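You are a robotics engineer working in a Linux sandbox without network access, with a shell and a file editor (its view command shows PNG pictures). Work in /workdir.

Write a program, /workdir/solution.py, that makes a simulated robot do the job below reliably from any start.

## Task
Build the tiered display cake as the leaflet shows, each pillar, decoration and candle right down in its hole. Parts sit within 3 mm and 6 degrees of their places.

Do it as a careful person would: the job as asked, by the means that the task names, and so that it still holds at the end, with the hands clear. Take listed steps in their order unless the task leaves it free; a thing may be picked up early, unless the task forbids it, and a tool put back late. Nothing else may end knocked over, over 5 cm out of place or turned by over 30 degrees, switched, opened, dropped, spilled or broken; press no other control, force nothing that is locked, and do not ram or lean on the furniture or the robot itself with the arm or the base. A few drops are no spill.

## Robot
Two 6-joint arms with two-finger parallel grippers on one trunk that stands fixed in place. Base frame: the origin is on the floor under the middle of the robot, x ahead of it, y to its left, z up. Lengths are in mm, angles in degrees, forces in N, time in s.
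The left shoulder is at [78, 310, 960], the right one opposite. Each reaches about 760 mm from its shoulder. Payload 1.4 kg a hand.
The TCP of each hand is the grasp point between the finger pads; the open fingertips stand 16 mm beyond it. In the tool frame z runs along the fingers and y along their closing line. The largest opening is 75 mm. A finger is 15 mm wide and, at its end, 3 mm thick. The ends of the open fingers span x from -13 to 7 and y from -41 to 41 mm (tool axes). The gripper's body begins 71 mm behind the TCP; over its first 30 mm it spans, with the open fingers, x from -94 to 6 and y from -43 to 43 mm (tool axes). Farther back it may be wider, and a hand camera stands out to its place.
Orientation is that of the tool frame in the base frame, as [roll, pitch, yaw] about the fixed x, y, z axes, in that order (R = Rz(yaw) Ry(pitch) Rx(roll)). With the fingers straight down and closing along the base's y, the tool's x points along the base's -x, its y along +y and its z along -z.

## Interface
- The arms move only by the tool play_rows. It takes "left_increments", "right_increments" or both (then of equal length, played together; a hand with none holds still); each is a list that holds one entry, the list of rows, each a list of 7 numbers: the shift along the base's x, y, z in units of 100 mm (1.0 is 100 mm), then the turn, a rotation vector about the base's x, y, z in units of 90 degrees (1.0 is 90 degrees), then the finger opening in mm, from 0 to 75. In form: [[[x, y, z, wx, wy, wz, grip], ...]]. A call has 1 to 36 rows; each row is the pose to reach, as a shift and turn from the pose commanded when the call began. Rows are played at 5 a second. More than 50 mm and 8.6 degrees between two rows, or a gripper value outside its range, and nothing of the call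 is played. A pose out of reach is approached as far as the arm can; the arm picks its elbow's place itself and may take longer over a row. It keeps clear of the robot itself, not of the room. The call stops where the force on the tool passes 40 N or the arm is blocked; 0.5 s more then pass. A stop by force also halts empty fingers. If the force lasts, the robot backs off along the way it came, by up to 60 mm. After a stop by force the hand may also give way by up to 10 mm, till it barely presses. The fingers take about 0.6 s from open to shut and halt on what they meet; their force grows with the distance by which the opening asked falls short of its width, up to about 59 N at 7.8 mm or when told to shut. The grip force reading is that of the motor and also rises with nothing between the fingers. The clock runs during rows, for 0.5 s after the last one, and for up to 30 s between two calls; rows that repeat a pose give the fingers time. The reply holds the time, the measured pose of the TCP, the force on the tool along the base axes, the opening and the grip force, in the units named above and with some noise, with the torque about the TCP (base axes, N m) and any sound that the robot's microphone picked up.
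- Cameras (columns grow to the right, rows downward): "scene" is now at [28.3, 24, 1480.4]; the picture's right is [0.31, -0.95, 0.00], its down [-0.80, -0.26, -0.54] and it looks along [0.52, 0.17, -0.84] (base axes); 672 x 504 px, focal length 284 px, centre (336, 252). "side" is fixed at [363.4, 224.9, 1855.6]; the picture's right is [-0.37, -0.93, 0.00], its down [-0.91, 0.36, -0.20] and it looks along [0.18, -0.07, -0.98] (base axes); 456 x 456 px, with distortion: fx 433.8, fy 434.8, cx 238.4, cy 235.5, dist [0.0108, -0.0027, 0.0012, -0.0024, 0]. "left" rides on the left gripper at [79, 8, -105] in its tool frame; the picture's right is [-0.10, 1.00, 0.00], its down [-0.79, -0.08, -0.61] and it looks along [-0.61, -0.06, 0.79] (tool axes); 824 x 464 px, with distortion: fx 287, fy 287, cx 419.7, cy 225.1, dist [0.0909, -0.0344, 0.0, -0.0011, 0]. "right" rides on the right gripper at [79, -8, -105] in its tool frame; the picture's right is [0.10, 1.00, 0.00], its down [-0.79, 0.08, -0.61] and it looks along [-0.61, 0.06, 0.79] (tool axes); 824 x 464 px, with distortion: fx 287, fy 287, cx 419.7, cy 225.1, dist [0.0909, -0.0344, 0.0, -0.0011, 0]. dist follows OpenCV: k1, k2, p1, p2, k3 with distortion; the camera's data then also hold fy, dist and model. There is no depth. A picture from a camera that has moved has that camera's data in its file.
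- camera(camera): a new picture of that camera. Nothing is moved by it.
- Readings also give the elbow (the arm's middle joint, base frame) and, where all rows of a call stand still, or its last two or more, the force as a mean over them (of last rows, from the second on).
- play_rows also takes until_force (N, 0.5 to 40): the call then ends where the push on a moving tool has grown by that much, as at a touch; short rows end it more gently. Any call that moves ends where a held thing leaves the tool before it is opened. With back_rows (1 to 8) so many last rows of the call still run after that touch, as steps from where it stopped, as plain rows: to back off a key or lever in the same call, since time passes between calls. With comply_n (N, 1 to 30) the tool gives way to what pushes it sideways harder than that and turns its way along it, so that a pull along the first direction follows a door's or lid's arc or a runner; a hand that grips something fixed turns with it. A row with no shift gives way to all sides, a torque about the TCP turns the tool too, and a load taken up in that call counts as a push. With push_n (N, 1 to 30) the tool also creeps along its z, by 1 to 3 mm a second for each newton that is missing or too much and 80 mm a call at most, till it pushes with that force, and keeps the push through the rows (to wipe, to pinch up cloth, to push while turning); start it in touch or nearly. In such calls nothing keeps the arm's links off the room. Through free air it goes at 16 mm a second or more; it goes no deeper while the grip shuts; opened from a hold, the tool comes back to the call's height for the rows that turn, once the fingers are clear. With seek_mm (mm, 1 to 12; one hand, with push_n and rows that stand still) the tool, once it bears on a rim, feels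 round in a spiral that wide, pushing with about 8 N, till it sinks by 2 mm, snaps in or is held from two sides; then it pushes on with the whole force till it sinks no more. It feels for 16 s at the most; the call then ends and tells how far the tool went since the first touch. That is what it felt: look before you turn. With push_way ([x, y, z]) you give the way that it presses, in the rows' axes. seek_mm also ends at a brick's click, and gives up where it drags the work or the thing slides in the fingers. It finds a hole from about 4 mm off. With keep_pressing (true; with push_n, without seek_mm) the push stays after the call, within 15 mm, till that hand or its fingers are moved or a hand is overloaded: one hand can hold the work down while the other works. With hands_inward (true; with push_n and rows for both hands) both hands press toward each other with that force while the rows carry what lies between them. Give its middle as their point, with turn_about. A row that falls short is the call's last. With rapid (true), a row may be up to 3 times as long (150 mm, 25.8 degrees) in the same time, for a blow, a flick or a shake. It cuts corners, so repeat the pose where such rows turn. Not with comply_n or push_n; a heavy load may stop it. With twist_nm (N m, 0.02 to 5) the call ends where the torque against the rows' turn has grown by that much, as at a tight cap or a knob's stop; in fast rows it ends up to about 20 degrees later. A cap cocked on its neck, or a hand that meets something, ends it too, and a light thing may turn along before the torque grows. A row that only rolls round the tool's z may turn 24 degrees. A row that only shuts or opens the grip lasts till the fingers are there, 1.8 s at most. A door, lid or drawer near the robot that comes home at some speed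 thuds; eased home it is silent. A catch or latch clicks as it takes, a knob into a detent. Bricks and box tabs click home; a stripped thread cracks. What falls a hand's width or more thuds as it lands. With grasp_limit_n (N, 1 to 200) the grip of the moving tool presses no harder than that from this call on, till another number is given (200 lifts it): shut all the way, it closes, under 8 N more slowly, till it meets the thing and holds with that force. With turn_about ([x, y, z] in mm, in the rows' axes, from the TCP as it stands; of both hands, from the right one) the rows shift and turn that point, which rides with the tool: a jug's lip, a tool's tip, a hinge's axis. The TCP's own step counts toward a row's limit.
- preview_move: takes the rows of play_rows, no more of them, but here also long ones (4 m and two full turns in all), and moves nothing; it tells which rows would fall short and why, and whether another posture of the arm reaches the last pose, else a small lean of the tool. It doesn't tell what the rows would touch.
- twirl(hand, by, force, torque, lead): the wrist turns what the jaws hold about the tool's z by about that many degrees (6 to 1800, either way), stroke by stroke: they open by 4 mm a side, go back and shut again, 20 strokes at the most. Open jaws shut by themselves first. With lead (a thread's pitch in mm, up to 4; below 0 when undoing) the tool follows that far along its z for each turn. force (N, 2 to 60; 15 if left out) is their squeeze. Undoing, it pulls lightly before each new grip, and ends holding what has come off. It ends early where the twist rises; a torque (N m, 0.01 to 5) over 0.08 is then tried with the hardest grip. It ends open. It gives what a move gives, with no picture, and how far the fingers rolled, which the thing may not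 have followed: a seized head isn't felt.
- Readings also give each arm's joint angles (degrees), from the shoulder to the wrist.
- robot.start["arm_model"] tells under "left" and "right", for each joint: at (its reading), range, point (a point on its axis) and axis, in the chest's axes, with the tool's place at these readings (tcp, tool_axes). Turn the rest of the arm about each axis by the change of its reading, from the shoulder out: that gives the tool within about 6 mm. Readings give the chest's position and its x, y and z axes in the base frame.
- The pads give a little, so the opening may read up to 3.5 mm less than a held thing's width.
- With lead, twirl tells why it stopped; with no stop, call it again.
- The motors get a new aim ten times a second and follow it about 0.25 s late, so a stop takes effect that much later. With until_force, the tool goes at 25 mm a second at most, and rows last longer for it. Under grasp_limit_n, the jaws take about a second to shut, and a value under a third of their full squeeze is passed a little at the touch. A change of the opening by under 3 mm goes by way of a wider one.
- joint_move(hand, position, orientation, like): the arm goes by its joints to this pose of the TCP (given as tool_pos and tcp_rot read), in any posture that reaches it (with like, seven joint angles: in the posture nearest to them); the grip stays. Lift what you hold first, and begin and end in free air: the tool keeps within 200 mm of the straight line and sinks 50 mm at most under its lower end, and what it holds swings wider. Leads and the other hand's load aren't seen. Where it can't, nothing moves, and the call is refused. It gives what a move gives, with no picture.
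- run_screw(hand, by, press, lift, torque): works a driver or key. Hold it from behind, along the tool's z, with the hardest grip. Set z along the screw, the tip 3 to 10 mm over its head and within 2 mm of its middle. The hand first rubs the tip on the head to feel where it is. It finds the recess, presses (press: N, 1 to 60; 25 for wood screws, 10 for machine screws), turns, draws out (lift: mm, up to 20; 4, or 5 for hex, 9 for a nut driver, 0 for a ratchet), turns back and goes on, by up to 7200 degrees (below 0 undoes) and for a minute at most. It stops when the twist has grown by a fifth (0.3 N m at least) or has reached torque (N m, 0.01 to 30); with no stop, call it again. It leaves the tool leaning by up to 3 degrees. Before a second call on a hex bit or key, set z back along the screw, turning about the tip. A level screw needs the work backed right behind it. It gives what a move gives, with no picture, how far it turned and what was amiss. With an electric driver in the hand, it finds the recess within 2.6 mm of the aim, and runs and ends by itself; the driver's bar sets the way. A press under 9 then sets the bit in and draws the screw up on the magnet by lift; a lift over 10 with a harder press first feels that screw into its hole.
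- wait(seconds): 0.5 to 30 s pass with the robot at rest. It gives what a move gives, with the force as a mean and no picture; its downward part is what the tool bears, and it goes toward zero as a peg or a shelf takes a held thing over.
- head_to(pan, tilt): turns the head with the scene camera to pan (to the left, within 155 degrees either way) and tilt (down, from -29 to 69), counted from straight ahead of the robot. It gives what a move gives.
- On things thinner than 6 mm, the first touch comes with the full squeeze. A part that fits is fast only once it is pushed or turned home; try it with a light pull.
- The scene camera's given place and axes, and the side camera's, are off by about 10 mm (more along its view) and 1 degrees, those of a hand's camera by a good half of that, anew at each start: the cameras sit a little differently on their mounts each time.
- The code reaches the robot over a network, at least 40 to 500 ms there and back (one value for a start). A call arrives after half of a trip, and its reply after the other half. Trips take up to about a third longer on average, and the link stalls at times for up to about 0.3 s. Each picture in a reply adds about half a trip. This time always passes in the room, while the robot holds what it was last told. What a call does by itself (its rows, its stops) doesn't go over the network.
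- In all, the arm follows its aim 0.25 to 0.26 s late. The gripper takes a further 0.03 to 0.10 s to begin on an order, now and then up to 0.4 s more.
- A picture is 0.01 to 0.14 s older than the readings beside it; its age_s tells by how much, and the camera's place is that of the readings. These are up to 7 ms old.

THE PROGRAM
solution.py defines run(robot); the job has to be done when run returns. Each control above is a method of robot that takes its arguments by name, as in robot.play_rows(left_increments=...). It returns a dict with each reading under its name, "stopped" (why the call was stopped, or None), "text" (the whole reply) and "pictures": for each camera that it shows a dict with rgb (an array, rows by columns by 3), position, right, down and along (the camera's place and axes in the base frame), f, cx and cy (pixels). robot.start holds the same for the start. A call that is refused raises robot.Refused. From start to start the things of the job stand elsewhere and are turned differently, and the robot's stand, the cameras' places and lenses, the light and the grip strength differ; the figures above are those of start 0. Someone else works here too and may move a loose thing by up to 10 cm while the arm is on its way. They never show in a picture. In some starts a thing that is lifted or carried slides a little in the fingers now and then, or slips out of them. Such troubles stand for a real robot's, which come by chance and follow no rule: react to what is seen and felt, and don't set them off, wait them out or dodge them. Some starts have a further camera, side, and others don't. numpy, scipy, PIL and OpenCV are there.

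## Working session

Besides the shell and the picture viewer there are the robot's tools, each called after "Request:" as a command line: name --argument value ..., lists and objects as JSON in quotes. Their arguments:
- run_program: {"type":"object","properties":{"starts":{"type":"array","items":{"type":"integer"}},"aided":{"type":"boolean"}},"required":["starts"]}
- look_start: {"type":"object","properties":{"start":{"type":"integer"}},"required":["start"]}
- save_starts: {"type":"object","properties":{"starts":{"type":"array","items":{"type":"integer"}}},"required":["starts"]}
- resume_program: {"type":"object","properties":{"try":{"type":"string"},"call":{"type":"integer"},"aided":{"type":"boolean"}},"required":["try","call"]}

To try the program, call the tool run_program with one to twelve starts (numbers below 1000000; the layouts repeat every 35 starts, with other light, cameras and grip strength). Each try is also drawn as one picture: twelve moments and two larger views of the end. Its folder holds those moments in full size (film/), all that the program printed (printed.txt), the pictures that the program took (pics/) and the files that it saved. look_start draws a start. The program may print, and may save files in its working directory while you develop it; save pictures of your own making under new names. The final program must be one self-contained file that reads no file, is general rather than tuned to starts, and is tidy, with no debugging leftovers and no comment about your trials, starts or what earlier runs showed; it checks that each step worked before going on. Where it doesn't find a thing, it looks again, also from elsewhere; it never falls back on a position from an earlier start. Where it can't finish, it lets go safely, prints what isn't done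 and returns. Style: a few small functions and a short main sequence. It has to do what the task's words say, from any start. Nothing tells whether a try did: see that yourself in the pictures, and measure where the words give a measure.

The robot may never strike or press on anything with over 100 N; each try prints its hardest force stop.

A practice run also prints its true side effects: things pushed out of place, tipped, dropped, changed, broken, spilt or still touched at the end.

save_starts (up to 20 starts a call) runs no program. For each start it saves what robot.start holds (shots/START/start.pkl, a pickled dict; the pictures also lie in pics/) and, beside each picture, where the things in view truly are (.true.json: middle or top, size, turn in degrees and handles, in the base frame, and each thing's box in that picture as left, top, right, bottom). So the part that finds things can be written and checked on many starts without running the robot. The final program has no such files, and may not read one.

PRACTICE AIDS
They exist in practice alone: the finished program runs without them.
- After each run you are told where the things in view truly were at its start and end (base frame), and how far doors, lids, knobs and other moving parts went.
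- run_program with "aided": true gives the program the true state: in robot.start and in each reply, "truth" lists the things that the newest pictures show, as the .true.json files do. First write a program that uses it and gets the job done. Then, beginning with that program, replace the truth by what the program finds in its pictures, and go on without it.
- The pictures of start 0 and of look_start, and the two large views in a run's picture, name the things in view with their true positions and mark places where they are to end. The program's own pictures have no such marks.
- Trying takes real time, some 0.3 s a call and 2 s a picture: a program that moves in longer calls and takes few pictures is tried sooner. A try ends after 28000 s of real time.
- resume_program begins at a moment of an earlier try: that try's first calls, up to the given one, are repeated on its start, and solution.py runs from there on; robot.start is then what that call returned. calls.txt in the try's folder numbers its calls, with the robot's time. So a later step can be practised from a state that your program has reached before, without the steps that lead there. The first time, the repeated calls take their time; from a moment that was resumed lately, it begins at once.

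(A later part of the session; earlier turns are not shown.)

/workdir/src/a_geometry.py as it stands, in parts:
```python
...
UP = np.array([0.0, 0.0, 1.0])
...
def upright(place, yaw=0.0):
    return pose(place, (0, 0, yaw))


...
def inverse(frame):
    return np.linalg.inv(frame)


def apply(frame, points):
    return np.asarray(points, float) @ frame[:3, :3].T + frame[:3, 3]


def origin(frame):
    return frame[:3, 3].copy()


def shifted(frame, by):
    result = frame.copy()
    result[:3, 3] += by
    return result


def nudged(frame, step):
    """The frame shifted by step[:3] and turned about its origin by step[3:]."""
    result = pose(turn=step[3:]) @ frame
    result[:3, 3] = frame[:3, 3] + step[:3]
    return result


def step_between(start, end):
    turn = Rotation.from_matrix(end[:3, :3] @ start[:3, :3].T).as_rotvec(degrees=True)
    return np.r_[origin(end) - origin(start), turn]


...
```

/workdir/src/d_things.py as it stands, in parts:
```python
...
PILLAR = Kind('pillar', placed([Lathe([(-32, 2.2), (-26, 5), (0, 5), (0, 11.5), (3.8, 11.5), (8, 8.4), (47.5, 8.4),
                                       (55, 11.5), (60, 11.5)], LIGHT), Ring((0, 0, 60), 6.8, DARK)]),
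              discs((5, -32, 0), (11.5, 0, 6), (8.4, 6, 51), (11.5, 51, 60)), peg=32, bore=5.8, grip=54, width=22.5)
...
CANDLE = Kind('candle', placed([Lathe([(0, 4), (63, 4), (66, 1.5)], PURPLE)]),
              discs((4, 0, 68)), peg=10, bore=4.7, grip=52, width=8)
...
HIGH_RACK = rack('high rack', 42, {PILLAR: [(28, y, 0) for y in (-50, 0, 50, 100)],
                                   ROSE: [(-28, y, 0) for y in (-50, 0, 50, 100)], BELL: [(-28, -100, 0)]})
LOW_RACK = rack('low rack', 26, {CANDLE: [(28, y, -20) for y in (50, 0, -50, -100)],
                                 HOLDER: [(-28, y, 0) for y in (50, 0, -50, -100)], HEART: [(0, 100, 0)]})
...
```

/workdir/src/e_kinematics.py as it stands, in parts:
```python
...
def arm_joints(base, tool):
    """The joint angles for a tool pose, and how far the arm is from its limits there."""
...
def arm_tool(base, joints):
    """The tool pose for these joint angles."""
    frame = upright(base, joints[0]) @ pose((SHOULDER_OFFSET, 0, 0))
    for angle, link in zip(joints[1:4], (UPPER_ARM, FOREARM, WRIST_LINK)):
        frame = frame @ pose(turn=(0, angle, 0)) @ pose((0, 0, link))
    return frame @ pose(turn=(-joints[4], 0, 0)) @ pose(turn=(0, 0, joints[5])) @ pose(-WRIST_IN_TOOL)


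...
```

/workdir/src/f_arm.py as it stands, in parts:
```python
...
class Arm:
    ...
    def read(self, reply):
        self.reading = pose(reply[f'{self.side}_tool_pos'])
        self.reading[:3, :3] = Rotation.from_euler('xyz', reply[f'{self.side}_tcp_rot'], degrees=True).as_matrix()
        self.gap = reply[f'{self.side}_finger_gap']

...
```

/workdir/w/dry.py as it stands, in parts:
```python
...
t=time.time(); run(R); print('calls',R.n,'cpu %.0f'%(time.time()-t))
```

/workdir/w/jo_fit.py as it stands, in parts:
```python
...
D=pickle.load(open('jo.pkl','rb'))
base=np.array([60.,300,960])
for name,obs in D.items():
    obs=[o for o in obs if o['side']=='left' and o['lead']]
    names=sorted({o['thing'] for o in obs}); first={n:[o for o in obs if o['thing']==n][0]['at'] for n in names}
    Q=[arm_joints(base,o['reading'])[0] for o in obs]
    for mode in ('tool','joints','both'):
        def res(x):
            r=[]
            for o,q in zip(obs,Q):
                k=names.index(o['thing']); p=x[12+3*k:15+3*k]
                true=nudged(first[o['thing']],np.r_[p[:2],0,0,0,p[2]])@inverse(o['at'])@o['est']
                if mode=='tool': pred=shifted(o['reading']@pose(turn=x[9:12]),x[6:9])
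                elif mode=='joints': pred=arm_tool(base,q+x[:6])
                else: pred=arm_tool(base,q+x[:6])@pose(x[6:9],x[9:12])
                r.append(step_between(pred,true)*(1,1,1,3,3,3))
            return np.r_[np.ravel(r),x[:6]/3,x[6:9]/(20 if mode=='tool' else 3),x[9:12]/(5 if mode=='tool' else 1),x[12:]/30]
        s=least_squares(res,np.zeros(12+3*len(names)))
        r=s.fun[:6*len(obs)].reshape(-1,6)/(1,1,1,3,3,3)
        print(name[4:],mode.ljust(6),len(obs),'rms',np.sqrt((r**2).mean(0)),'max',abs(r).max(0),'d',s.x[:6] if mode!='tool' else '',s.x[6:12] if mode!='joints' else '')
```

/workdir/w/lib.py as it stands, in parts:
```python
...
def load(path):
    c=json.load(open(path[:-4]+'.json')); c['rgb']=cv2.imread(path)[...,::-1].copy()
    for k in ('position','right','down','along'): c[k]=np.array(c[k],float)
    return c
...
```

```bash
cd /workdir/w; python3 - <<'E'
import json,glob
j=json.load(open(sorted(glob.glob('/workdir/shots/15/pics/*.true.json'))[1])); print(type(j)); print(str(j)[:900])
E
grep -n "def " lib.py
```

```text
<class 'dict'>
{'time_s': 0.0, 'things': [{'name': 'large cake tier', 'centre': [593.0, 192.0, 781.0], 'size': [236.0, 236.0, 82.0], 'yaw': -85.0, 'tilt': 0, 'foot_top_z': [740.0, 822.0], 'box': [715, 235, 885, 357]}, {'name': 'cake pillar', 'centre': [478.0, 579.0, 796.0], 'size': [23.0, 23.0, 92.0], 'yaw': -94.0, 'tilt': 0, 'foot_top_z': [750.0, 842.0]}, {'name': 'sugar rose', 'centre': [423.0, 582.0, 781.0], 'size': [32.0, 32.0, 47.0], 'yaw': -94.0, 'tilt': 0, 'foot_top_z': [758.0, 805.0]}, {'name': 'candle holder', 'centre': [469.0, -193.0, 765.0], 'size': [17.0, 17.0, 30.0], 'yaw': -78.0, 'tilt': 0, 'foot_top_z': [750.0, 780.0], 'box': [600, 236, 619, 251]}, {'name': 'cake candle', 'centre': [523.0, -181.0, 780.0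], 'size': [8.0, 8.0, 68.0], 'yaw': -78.0, 'tilt': 0, 'foot_top_z': [746.0, 814.0], 'box': [595, 263, 616, 293]}, {'name': 'cake pillar', 'centre': [475.0, 529.0, 796.0], 'size': [23.0, 23
6:def load(path):
10:def draw(shot,pts,box=None,sc=3,cols=((0,255,0),(255,0,255),(0,255,255),(255,255,0)),rot=True,label=None):
21:def sheet(ims,out='/workdir/w/a.png',width=1800):
32:def tool_of(rep,side):
35:def hshot(e,start,side=None):
37:def fshot(path,start,gap=75):
42:def truth(start):
45:def side_view(shot,F,z0,z1,rr,sc=7,gain=1.0):
59:def refine(build,x0,sig,shots,frames,doubt=spread(3,1,1),reaches=(4,3,2,2,2),names=None):
78:def kept(run):
83:def LOG(*a): print(*a)
84:def SEEN(*a): pass
85:def CHECK(*a): pass
86:def rundir(r): return f'/workdir/runs/{r}' if os.path.isdir(f'/workdir/runs/{r}') else sorted(glob.glob(f'/workdir/runs/{r}*'))[-1]
87:def seen(r,n):
```

```bash
cd /workdir/w; cat > jo_fit2.py <<'E'
from cases import *
import json
from scipy.optimize import least_squares
np.set_printoptions(suppress=True,precision=1,linewidth=220)
D=pickle.load(open('jo.pkl','rb'))
def racks(start):
    T=json.load(open(sorted(glob.glob('/workdir/shots/%d/pics/*.true.json'%(start%35)))[1]))['things']; out={}
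    for name,part,K,P in(('high rack','cake pillar',HIGH_RACK,PILLAR),('low rack','cake candle',LOW_RACK,CANDLE)):
        ps=[t for t in T if t['name']==part]; yaw=ps[0]['yaw']+90
        c=np.mean([t['centre'] for t in ps],0); loc=np.mean(K.places[P],0)
        o=c-apply(upright((0,0,0),yaw),loc); out[name]=upright((*o[:2],740+K.stand),yaw)
    return out
for name,every in D.items():
  R=racks(int(name[9:]))
  for side in ('left',):
    base=np.array([60.,300 if side=='left' else -300,960])
    obs=[o for o in every if o['side']==side and o['lead']]
    first=[o for o in obs if o['thing']=='cake'][0]['at']
    Q=[arm_joints(base,o['reading'])[0] for o in obs]
    for mode in ('joints','comp'):
        def res(x):
            r=[]
            for o,q in zip(obs,Q):
                T=nudged(first,np.r_[x[6:8],0,0,0,x[8]]) if o['thing']=='cake' else R[o['thing']]
                true=T@inverse(o['at'])@o['est']
                pred=arm_tool(base,q+x[:6])
                if mode=='comp':
                    w=arm_tool(base,q+x[:6]*(0,0,0,1,1,1))
                    pred=shifted(pred,-x[9]*(origin(w)-origin(o['reading']))+x[10:13])
                r.append(step_between(pred,true)*(1,1,1,3,3,3))
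            return np.r_[np.ravel(r),x[:6]/3,x[6:9]/30,x[9],x[10:13]/5]
        s=least_squares(res,np.zeros(13))
        r=s.fun[:6*len(obs)].reshape(-1,6)/(1,1,1,3,3,3)
        print(name[4:],side,mode.ljust(6),'rms',np.sqrt((r**2).mean(0)),'d',s.x[:6],'cake',origin(first)[:2]+s.x[6:8],('c %.2f'%s.x[9],s.x[10:13]) if mode=='comp' else '')
E
python3 jo_fit2.py
```

```text
start10 left joints rms [4.2 7.  1.6 0.5 0.4 0.5] d [-1.6  0.3 -0.4  0.1  2.6 -3.3] cake [455.4 138.7] 
start10 left comp   rms [1.4 4.1 2.9 0.5 0.4 0.5] d [-0.4  1.7 -1.  -0.9  1.8 -2.4] cake [458.9 131. ] ('c -1.34', array([-10.5, -15.3,   3.4]))
start12 left joints rms [3.5 6.6 1.8 0.5 0.4 0.3] d [-0.6  0.5 -0.9  0.2 -0.7 -3.1] cake [464.6 148. ] 
start12 left comp   rms [2.1 3.1 3.1 0.3 0.4 0.3] d [-0.2  1.3 -2.6  1.5 -1.  -2.9] cake [463.3 144.8] ('c 1.28', array([-13.3,  -7.8,  -4.6]))
start14 left joints rms [4.9 8.  2.7 0.5 0.4 0.5] d [-1.6 -0.9  1.1 -2.1  1.7 -3.1] cake [465.6 125.1] 
start14 left comp   rms [1.5 3.7 3.  0.4 0.3 0.4] d [ 0.1  1.2 -1.6 -1.6  0.7 -2. ] cake [463.7 117.3] ('c -1.29', array([-21.7, -12.5,  -1.2]))
start2 left joints rms [5.7 6.3 2.1 1.  0.4 0.6] d [-0.8  1.4 -1.4  1.2  0.7 -1. ] cake [463.7 186.6] 
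start2 left comp   rms [1.9 2.7 2.6 0.7 0.4 0.5] d [ 0.6  1.3 -1.9  2.4  0.2 -0.1] cake [466.1 178.9] ('c 0.58', array([ -2.8, -15.9,  -4.3]))
start3 left joints rms [7.7 5.9 4.5 0.8 0.5 0.7] d [-0.8  3.7 -4.5  5.3  0.5  1.1] cake [463.9 219.9] 
start3 left comp   rms [2.  2.6 2.6 0.5 0.5 0.6] d [ 0.2  1.5 -2.   5.6  0.3  1.7] cake [469.1 213.8] ('c 0.22', array([ 10.9, -13.8,  -5.1]))
start5 left joints rms [7.2 9.4 3.5 0.6 0.5 0.7] d [-2.1 -1.3  1.6 -2.8  2.7 -0.6] cake [456.8 181.6] 
start5 left comp   rms [1.6 3.2 3.1 0.5 0.3 0.5] d [-0.7  1.3 -2.  -1.9  1.6  0.3] cake [453. 174.] ('c -0.93', array([-24.9, -14.5,  -1.7]))
start50 left joints rms [7.5 3.5 6.2 0.4 0.5 0.4] d [-1.2  4.4 -4.8  7.   0.8 -6. ] cake [460.7 200.8] 
start50 left comp   rms [1.2 2.1 1.5 0.3 0.3 0.3] d [-0.5 -1.1  1.2  6.9  0.5 -5.5] cake [468.9 210.5] ('c 0.37', array([ 22.9,   0.2, -10.4]))
start52 left joints rms [6.2 6.6 1.7 0.7 0.5 0.6] d [-2.6  1.  -1.4  1.6  4.5 -2. ] cake [457.3 182.1] 
start52 left comp   rms [2.2 3.2 2.1 0.5 0.3 0.4] d [-0.3  0.5 -2.4  3.5  3.7 -0.6] cake [457.5 173.5] ('c 0.47', array([ -6.2, -17.6,  -9.2]))
start53 left joints rms [4.9 8.  2.2 0.6 0.4 0.5] d [-1.4 -0.1 -0.2 -0.9  0.9  0.1] cake [462.1 149.1] 
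start53 left comp   rms [1.1 4.1 3.7 0.4 0.3 0.4] d [-0.3  1.4 -2.1 -0.5  0.2  0.7] cake [462.1 143.1] ('c -4.40', array([-17.6, -12.3,  -2.2]))
start54 left joints rms [5.4 7.  2.4 0.8 0.5 0.6] d [-2.3 -0.6  0.9 -1.6  3.   2.2] cake [458.9 180.9] 
start54 left comp   rms [1.3 3.3 2.8 0.7 0.4 0.5] d [-1.1  1.3 -1.5 -1.1  2.2  2.9] cake [459. 174.] ('c -0.74', array([-14. , -16.7,   1.5]))
start55 left joints rms [6.6 9.  3.3 0.5 0.5 0.6] d [-1.7 -1.5  1.7 -3.3  1.4 -0. ] cake [468.3 169.2] 
start55 left comp   rms [1.5 3.1 2.4 0.3 0.2 0.5] d [-0.   0.9 -2.  -1.9  0.4  1. ] cake [463.7 162.7] ('c -1.24', array([-27. , -13. ,  -3.7]))
start56 left joints rms [3.5 6.8 2.  0.5 0.4 0.4] d [-1.2 -0.3  0.3 -1.1  1.  -3.3] cake [455.4 130.7] 
start56 left comp   rms [1.4 3.4 2.8 0.4 0.3 0.3] d [ 0.2  1.2 -1.1 -1.1  0.3 -2.3] cake [454.4 124.2] ('c -1.62', array([-16.1,  -9.5,   0.3]))
```

```bash
cd /workdir/w; python3 - <<'E'
s=open('jo_fit2.py').read()
a=s.index("for name,every in D.items()")
s=s[:a]+'''
base=np.array([60.,300,960])
for name,every in D.items():
    R=racks(int(name[9:]))
    obs=[o for o in every if o['side']=='left' and o['lead']]
    names=['cake','high rack','low rack']; first={n:[o for o in obs if o['thing']==n][0]['at'] for n in names}
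    Q=[arm_joints(base,o['reading'])[0] for o in obs]
    def res(x):
        r=[]
        for o,q in zip(obs,Q):
            k=names.index(o['thing']); p=x[6+3*k:9+3*k]
            true=nudged(R.get(o['thing'],first['cake']),np.r_[p[:2],0,0,0,p[2]])@inverse(o['at'])@o['est']
            r.append(step_between(shifted(arm_tool(base,q+x[:6]),x[15]*UP),true)*(1,1,1,3,3,3))
        return np.r_[np.ravel(r),x[0]*100,x[1:6]/3,x[6:15]/300,x[15]/10]
    s=least_squares(res,np.zeros(16)); x=s.x
    r=s.fun[:6*len(obs)].reshape(-1,6)/(1,1,1,3,3,3)
    print(name[4:],'rms',np.sqrt((r**2).mean(0))[:3],'d',x[1:6],'z %.1f'%x[15],'high-true',x[9:12],'low-true',x[12:15])
'''
open('jo_fit3.py','w').write(s)
E
python3 jo_fit3.py
```

```text
start10 rms [0.9 0.8 1.2] d [ 0.7 -0.2 -0.3  2.  -2.6] z 4.3 high-true [1.1 7.7 0.2] low-true [ 5.8 28.3  0.9]
start12 rms [1.  0.9 1.4] d [ 0.8 -0.1 -0.5 -1.2 -2.6] z 5.8 high-true [ 2.3 -3.9 -0.1] low-true [ 2.6 16.9 -0.5]
start14 rms [1.  0.9 1.2] d [ 0.7 -0.4 -2.1  0.8 -2.3] z 4.9 high-true [10.3  4.1  0.1] low-true [13.4 24.2  0.2]
start2 rms [1.4 1.  1.7] d [ 1.  -0.6  1.4  0.3 -0.4] z 2.2 high-true [-3.5  5.8 -0.2] low-true [-7.3 20.7 -0.3]
start3 rms [1.2 1.4 1.6] d [ 1.1 -0.1  4.2  0.4  1.5] z 2.6 high-true [-19.4   5.4  -0.2] low-true [-19.2  21.7   0.4]
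start5 rms [1.  0.9 1.5] d [ 0.7 -0.5 -2.6  1.4  0.8] z 4.2 high-true [13.   7.5 -0. ] low-true [21.4 27.7 -0.1]
start50 rms [0.9 0.8 1.4] d [-0.   0.9  6.2  0.6 -5.6] z -1.6 high-true [-30.   -1.5   0.7] low-true [-28.   15.4   0.4]
start52 rms [1.2 0.9 1.1] d [ 0.4 -0.5  1.9  3.8 -1. ] z 0.3 high-true [-7.2 15.7  1.1] low-true [ 3.7 34.1  0.4]
start53 rms [1.1 0.9 1.4] d [ 0.8 -1.  -0.8  0.1  0.9] z 3.0 high-true [ 7.7  1.1 -0.2] low-true [ 9.4 23.6  0.4]
start54 rms [1.  1.1 1.2] d [ 0.4  0.  -1.4  2.   3.4] z 4.2 high-true [ 5.   9.9 -0. ] low-true [12.6 28.9  0.7]
start55 rms [0.9 1.  0.8] d [ 0.7 -0.6 -3.1  0.2  1.3] z 4.4 high-true [15.5  3.4 -0.6] low-true [17.9 22.6 -0.3]
start56 rms [0.9 0.9 1.2] d [ 0.6  0.  -1.5  0.2 -2.5] z 5.2 high-true [ 4.5  1.8 -0.2] low-true [ 9.5 21.6  0. ]
```

```bash
cd /workdir; cat > w/t3.py <<'E'
import re,glob,os,sys,numpy as np
for d in sorted(sum([glob.glob('/workdir/runs/%s*'%p) for p in sys.argv[1:]],[])):
    if not os.path.exists(d+'/log.txt'): continue
    k=0; v=[]; gaps=[]
    for l in open(d+'/log.txt'):
        l=re.sub(r'\s+',' ',l).replace('[ ','[').strip()
        if l.startswith('PLAN'): k=0; p=l.split('[')[0][5:]
        m=re.match(r'in hand \[([^\]]*)\]',l)
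        if m:
            k+=1; s=np.array(m.group(1).split(),float)
            if k==2: v.append((round(float(np.linalg.norm(s[:3])),1),round(float(np.linalg.norm(s[3:])),1),p.split()[0]))
    v.sort(key=lambda t:-t[0]-t[1]/2); print(os.path.basename(d),len(v),v[:3])
E
python3 w/t3.py 026 028; cat w/dry.py
```

```text
026_start10 10 [(2.0, 0.5, 'pillar'), (0.9, 0.2, 'pillar'), (0.5, 0.3, 'rose')]
026_start11 20 [(1.5, 0.6, 'pillar'), (1.1, 1.3, 'candle'), (1.5, 0.4, 'candle')]
026_start12 12 [(3.7, 2.0, 'candle'), (1.3, 0.0, 'pillar'), (1.2, 0.1, 'bell')]
026_start13 20 [(3.2, 1.9, 'pillar'), (2.3, 1.5, 'candle'), (1.7, 0.8, 'pillar')]
026_start14 7 [(1.4, 0.4, 'pillar'), (1.4, 0.2, 'pillar'), (1.0, 0.2, 'pillar')]
026_start16 10 [(1.6, 0.7, 'rose'), (0.9, 0.2, 'bell'), (0.9, 0.2, 'pillar')]
026_start2 11 [(1.6, 0.4, 'pillar'), (1.4, 0.3, 'pillar'), (0.8, 0.1, 'pillar')]
026_start27 20 [(2.7, 2.7, 'candle'), (1.5, 1.1, 'bell'), (1.3, 0.8, 'heart')]
026_start3 10 [(1.3, 1.6, 'bell'), (1.7, 0.6, 'pillar'), (1.2, 0.2, 'pillar')]
026_start5 18 [(3.1, 2.4, 'rose'), (3.9, 0.5, 'candle'), (1.8, 1.1, 'candle')]
026_start7 20 [(1.1, 0.8, 'bell'), (0.7, 1.5, 'candle'), (0.9, 0.4, 'pillar')]
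026_start8 20 [(1.3, 0.1, 'pillar'), (0.8, 0.6, 'bell'), (0.7, 0.6, 'candle')]
028_start10 20 [(2.4, 2.0, 'candle'), (1.1, 1.6, 'heart'), (0.7, 0.6, 'candle')]
028_start12 20 [(1.4, 1.6, 'candle'), (1.0, 1.5, 'heart'), (0.7, 0.8, 'pillar')]
028_start14 20 [(1.2, 1.0, 'pillar'), (1.4, 0.2, 'candle'), (0.8, 0.7, 'pillar')]
028_start2 20 [(2.8, 2.0, 'candle'), (0.9, 1.0, 'pillar'), (0.9, 0.9, 'pillar')]
028_start3 20 [(0.5, 1.2, 'bell'), (0.6, 0.7, 'pillar'), (0.6, 0.6, 'pillar')]
028_start5 20 [(1.9, 0.8, 'candle'), (0.8, 1.4, 'heart'), (1.0, 0.9, 'pillar')]
028_start50 12 [(0.6, 0.6, 'pillar'), (0.6, 0.5, 'pillar'), (0.5, 0.4, 'pillar')]
028_start52 20 [(0.8, 0.7, 'pillar'), (0.6, 0.5, 'pillar'), (0.5, 0.5, 'candle')]
028_start53 20 [(2.2, 1.8, 'candle'), (1.8, 2.0, 'pillar'), (1.4, 0.1, 'candle')]
028_start54 20 [(1.4, 0.6, 'candle'), (0.9, 0.9, 'pillar'), (0.9, 0.9, 'pillar')]
028_start55 20 [(1.9, 0.7, 'candle'), (0.7, 0.7, 'candle'), (0.5, 0.5, 'candle')]
028_start56 20 [(2.2, 1.6, 'candle'), (0.7, 1.8, 'bell'), (0.8, 0.8, 'pillar')]
"""dry run of a solution file on a fake robot with perfect vision: dry.py FILE LAYOUT [faults]"""
import sys,os,pickle,numpy as np,tempfile,time
src=open(sys.argv[1]).read(); s=int(sys.argv[2]); faults=sys.argv[3:]
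lay=pickle.load(open('/workdir/w/lay.pkl','rb'))[s]; start=pickle.load(open(f'/workdir/shots/{s}/start.pkl','rb'))
os.makedirs('/tmp/dry',exist_ok=True); os.chdir('/tmp/dry'); os.system('rm -f /tmp/dry/*')
exec(compile(src,sys.argv[1],'exec'),globals())
def SEEN(*a): pass
class Fake:
    class Refused(Exception): pass
    def __init__(r):
        r.start=start; r.T={}; r.gap={}; r.M={}; r.n=0; r.width=0
        for side in ('left','right'):
            T=pose(start[side+'_tool_pos']); T[:3,:3]=Rotation.from_euler('xyz',start[side+'_tcp_rot'],degrees=True).as_matrix()
            r.T[side]=T; r.gap[side]=75.; r.M[side]=inverse(T)@camera_pose(start['pictures'][side])
    def reply(r):
        r.n+=1; out=dict(stopped=None,text='',time_s=r.n,pictures={})
        for side,T in r.T.items():
            out[side+'_tool_pos']=origin(T).tolist(); out[side+'_tcp_rot']=Rotation.from_matrix(T[:3,:3]).as_euler('xyz',degrees=True).tolist()
            out[side+'_finger_gap']=r.gap[side]; out[side+'_finger_force']=0.; out[side+'_contact_force']=[0,0,0]
        return out
    def play_rows(r,left_increments=None,right_increments=None,**k):
        for side,rows in (('left',left_increments),('right',right_increments)):
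            if rows:
                a=np.array(rows[0]); assert 1<=len(a)<=36 and np.isfinite(a).all() and 0<=a[:,6].min() and a[:,6].max()<=75
                fr=[r.T[side]]+[nudged(r.T[side],row[:6]*np.repeat([100,90],3)) for row in a]
                for p,q in zip(fr,fr[1:]): d=step_between(p,q); assert length(d[:3])<=50 and length(d[3:])<=8.6,d
                r.T[side]=fr[-1]; r.gap[side]=max(a[-1,6],r.width)
        return r.reply()
    def wait(r,seconds): return r.reply()
    def head_to(r,pan,tilt): return r.reply()
    def camera(r,camera):
        p=dict(start['pictures'][camera])
        if camera in r.T: C=r.T[camera]@r.M[camera]; p.update(position=origin(C),right=C[:3,0],down=C[:3,1],along=C[:3,2])
        return dict(stopped=None,text='',pictures={camera:p})
R=Fake(); FRICTION=FRICTION*0.01
def find_edges(shot,pixels,normals,colours,reach): return np.zeros(len(pixels)),np.full(len(pixels),20.)
def best_shift(*a): return np.zeros(2)
def fit_turn(shot,model,frame,*a): return Fit(frame,1,100)
def table_edge(*a): return 320.
def survey(world,things):
    for t,k in zip(things,('cake','pink','small','L','R')): t.put(upright((*origin(lay[k])[:2],740+t.kind.stand),yaw_of(lay[k])),None); world.things.append(t)
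Arm.dip=lambda self,d: self.move(shifted(self.frame,-d*UP)); Arm.drift=lambda self,p: np.zeros(3)
_grasp=grasp
def grasp(world,arm,part,hold): R.width=part.kind.width-.5; return _grasp(world,arm,part,hold)
for f in faults: exec(open('/workdir/w/'+f).read())
t=time.time(); run(R); print('calls',R.n,'cpu %.0f'%(time.time()-t))
```

```bash
cd /workdir; ls; wc -l src/*.py; cat w/build.sh; cat src/a_*.py src/e_*.py
```

```text
pics
runs
shots
solution.py
src
start0
w
   92 src/a_geometry.py
  153 src/b_shapes.py
  251 src/c_vision.py
   62 src/d_hand.py
  152 src/d_things.py
   42 src/e_kinematics.py
   29 src/e_room.py
  186 src/f_arm.py
  221 src/g_world.py
  101 src/h_plan.py
   96 src/i_pick.py
  229 src/j_place.py
   79 src/k_shift.py
   44 src/z_main.py
 1737 total
#!/bin/bash
# build.sh [extra file]: solution = sources + dev helpers + extra
cd /workdir; cat src/[a-y]_*.py w/dev.py ${1:-src/z_main.py} > solution.py; python3 -m pyflakes solution.py 2>/dev/null | head; python3 -c "import ast;ast.parse(open('/workdir/solution.py').read())"
from dataclasses import dataclass, field
from functools import lru_cache
from itertools import product

import cv2
import numpy as np
from scipy.linalg import block_diag
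from scipy.spatial import ConvexHull
from scipy.spatial.transform import Rotation

# ---------------------------------------------------------------- geometry
# Poses are 4 x 4 matrices; lengths are in mm and angles in degrees.

UP = np.array([0.0, 0.0, 1.0])


def pose(place=(0, 0, 0), turn=(0, 0, 0)):
    """The pose with this origin and this rotation vector."""
    result = np.eye(4)
    result[:3, :3] = Rotation.from_rotvec(turn, degrees=True).as_matrix()
    result[:3, 3] = place
    return result


def upright(place, yaw=0.0):
    return pose(place, (0, 0, yaw))


def tool_pose(place, heading, lean):
    """The fingers close level and lean from straight down toward the heading."""
    return upright(place, heading) @ pose(turn=(0, 180 - lean, 0))


def inverse(frame):
    return np.linalg.inv(frame)


def apply(frame, points):
    return np.asarray(points, float) @ frame[:3, :3].T + frame[:3, 3]


def origin(frame):
    return frame[:3, 3].copy()


def shifted(frame, by):
    result = frame.copy()
    result[:3, 3] += by
    return result


def nudged(frame, step):
    """The frame shifted by step[:3] and turned about its origin by step[3:]."""
    result = pose(turn=step[3:]) @ frame
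    result[:3, 3] = frame[:3, 3] + step[:3]
    return result


def step_between(start, end):
    turn = Rotation.from_matrix(end[:3, :3] @ start[:3, :3].T).as_rotvec(degrees=True)
    return np.r_[origin(end) - origin(start), turn]


def unit(vectors):
    vectors = np.asarray(vectors, float)
    return vectors / np.maximum(np.linalg.norm(vectors, axis=-1, keepdims=True), 1e-9)


def length(vector):
    return float(np.linalg.norm(vector))


def bearing(vector):
    return float(np.degrees(np.arctan2(vector[1], vector[0])))


def yaw_of(frame):
    return bearing(frame[:3, 0])


def angle_between(a, b):
    return float(np.degrees(np.arccos(np.clip(unit(a) @ unit(b), -1, 1))))


def wrapped(angle, period=360):
    return (angle + period / 2) % period - period / 2


def circle(count):
    angles = np.linspace(0, 2 * np.pi, count, endpoint=False)
    return np.c_[np.cos(angles), np.sin(angles), np.zeros(count)]


# ---------------------------------------------------------------- kinematics
# Joints: swing, shoulder, elbow, wrist pitch, wrist yaw, roll.

UPPER_ARM, FOREARM, WRIST_LINK, SHOULDER_OFFSET = 264.0, 252.3, 74.0, 20.0
LOWEST, HIGHEST = np.array([[-150, -90, 8, -71, -85, -115], [150, 100, 145, 99, 85, 115]])
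WRIST_IN_TOOL = np.array([-44.0, 0.0, -166.4])


def arm_joints(base, tool):
    """The joint angles for a tool pose, and how far the arm is from its limits there."""
    wrist, (x, y, z) = apply(tool, WRIST_IN_TOOL) - base, tool[:3, :3].T
    swing = np.arctan2(wrist[1], wrist[0])
    ahead, across = np.array([[np.cos(swing), np.sin(swing), 0], [-np.sin(swing), np.cos(swing), 0]])
    pitch = np.arctan2(z @ ahead, z[2]) % (2 * np.pi)
    out = wrist @ ahead - SHOULDER_OFFSET - WRIST_LINK * np.sin(pitch)
    high = wrist[2] - WRIST_LINK * np.cos(pitch)
    span = np.hypot(out, high)
    elbow = np.arccos(np.clip((span ** 2 - UPPER_ARM ** 2 - FOREARM ** 2) / (2 * UPPER_ARM * FOREARM), -1, 0.99))
    shoulder = np.arctan2(out, high) - np.arctan2(FOREARM * np.sin(elbow), UPPER_ARM + FOREARM * np.cos(elbow))
    unrolled = ahead * np.cos(pitch) - UP * np.sin(pitch)
    joints = np.degrees([swing, shoulder, elbow, pitch - shoulder - elbow, np.arcsin(np.clip(z @ across, -1, 1)),
                         np.arctan2(-unrolled @ y, unrolled @ x)])
    wrist_spare = np.minimum(joints - LOWEST, HIGHEST - joints)[3:].min() - 4
    return joints, min(UPPER_ARM + FOREARM - span, 3 * (HIGHEST[2] - joints[2]), 3 * wrist_spare)


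def arm_tool(base, joints):
    """The tool pose for these joint angles."""
    frame = upright(base, joints[0]) @ pose((SHOULDER_OFFSET, 0, 0))
    for angle, link in zip(joints[1:4], (UPPER_ARM, FOREARM, WRIST_LINK)):
        frame = frame @ pose(turn=(0, angle, 0)) @ pose((0, 0, link))
    return frame @ pose(turn=(-joints[4], 0, 0)) @ pose(turn=(0, 0, joints[5])) @ pose(-WRIST_IN_TOOL)


def link_points(base, joints):
    """Points along the middle of the forearm and the wrist."""
    pitch = np.radians(np.cumsum(joints[1:4]))
    links = np.c_[np.sin(pitch), np.zeros(3), np.cos(pitch)] * [[UPPER_ARM], [FOREARM], [WRIST_LINK]]
    elbow, end, wrist = apply(upright(base, joints[0]), links.cumsum(0) + (SHOULDER_OFFSET, 0, 0))
    return np.vstack([np.linspace(elbow, end, 6), wrist])


# ---------------------------------------------------------------- room to move

TRUNK = np.eye(4), [(45, 170, 40, 600, 1500)]


def solids_of(things):
    return [(inverse(thing.frame), thing.kind.solids) for thing in things]


def clouds(frames, points):
    return np.array([apply(frame, points) for frame in frames])


def clearance(cloud, solids, most=30.0, floor=TABLE_TOP):
    """For each set of points, its least distance from the table and the solids."""
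    least, square = np.minimum(cloud[..., 2].min(1) - floor, most), (cloud ** 2).sum(-1)
    for back, prisms in solids:
        bound = max(length((depth + radius, width + radius, max(-low, high))) for depth, width, radius, low, high in prisms)
        middle = origin(inverse(back))
        which, near = np.nonzero(square - 2 * cloud @ middle + middle @ middle < (bound + most) ** 2)
        x, y, z = apply(back, cloud[which, near]).T
        for depth, width, radius, low, high in prisms:
            x_out, y_out = abs(x) - depth, abs(y) - width
            out = np.hypot(x_out.clip(0), y_out.clip(0)) + np.maximum(x_out, y_out).clip(max=0) - radius
            over = np.maximum(low - z, z - high)
            np.minimum.at(least, which, np.hypot(out.clip(0), over.clip(0)) + np.maximum(out, over).clip(max=0))
    return least
```

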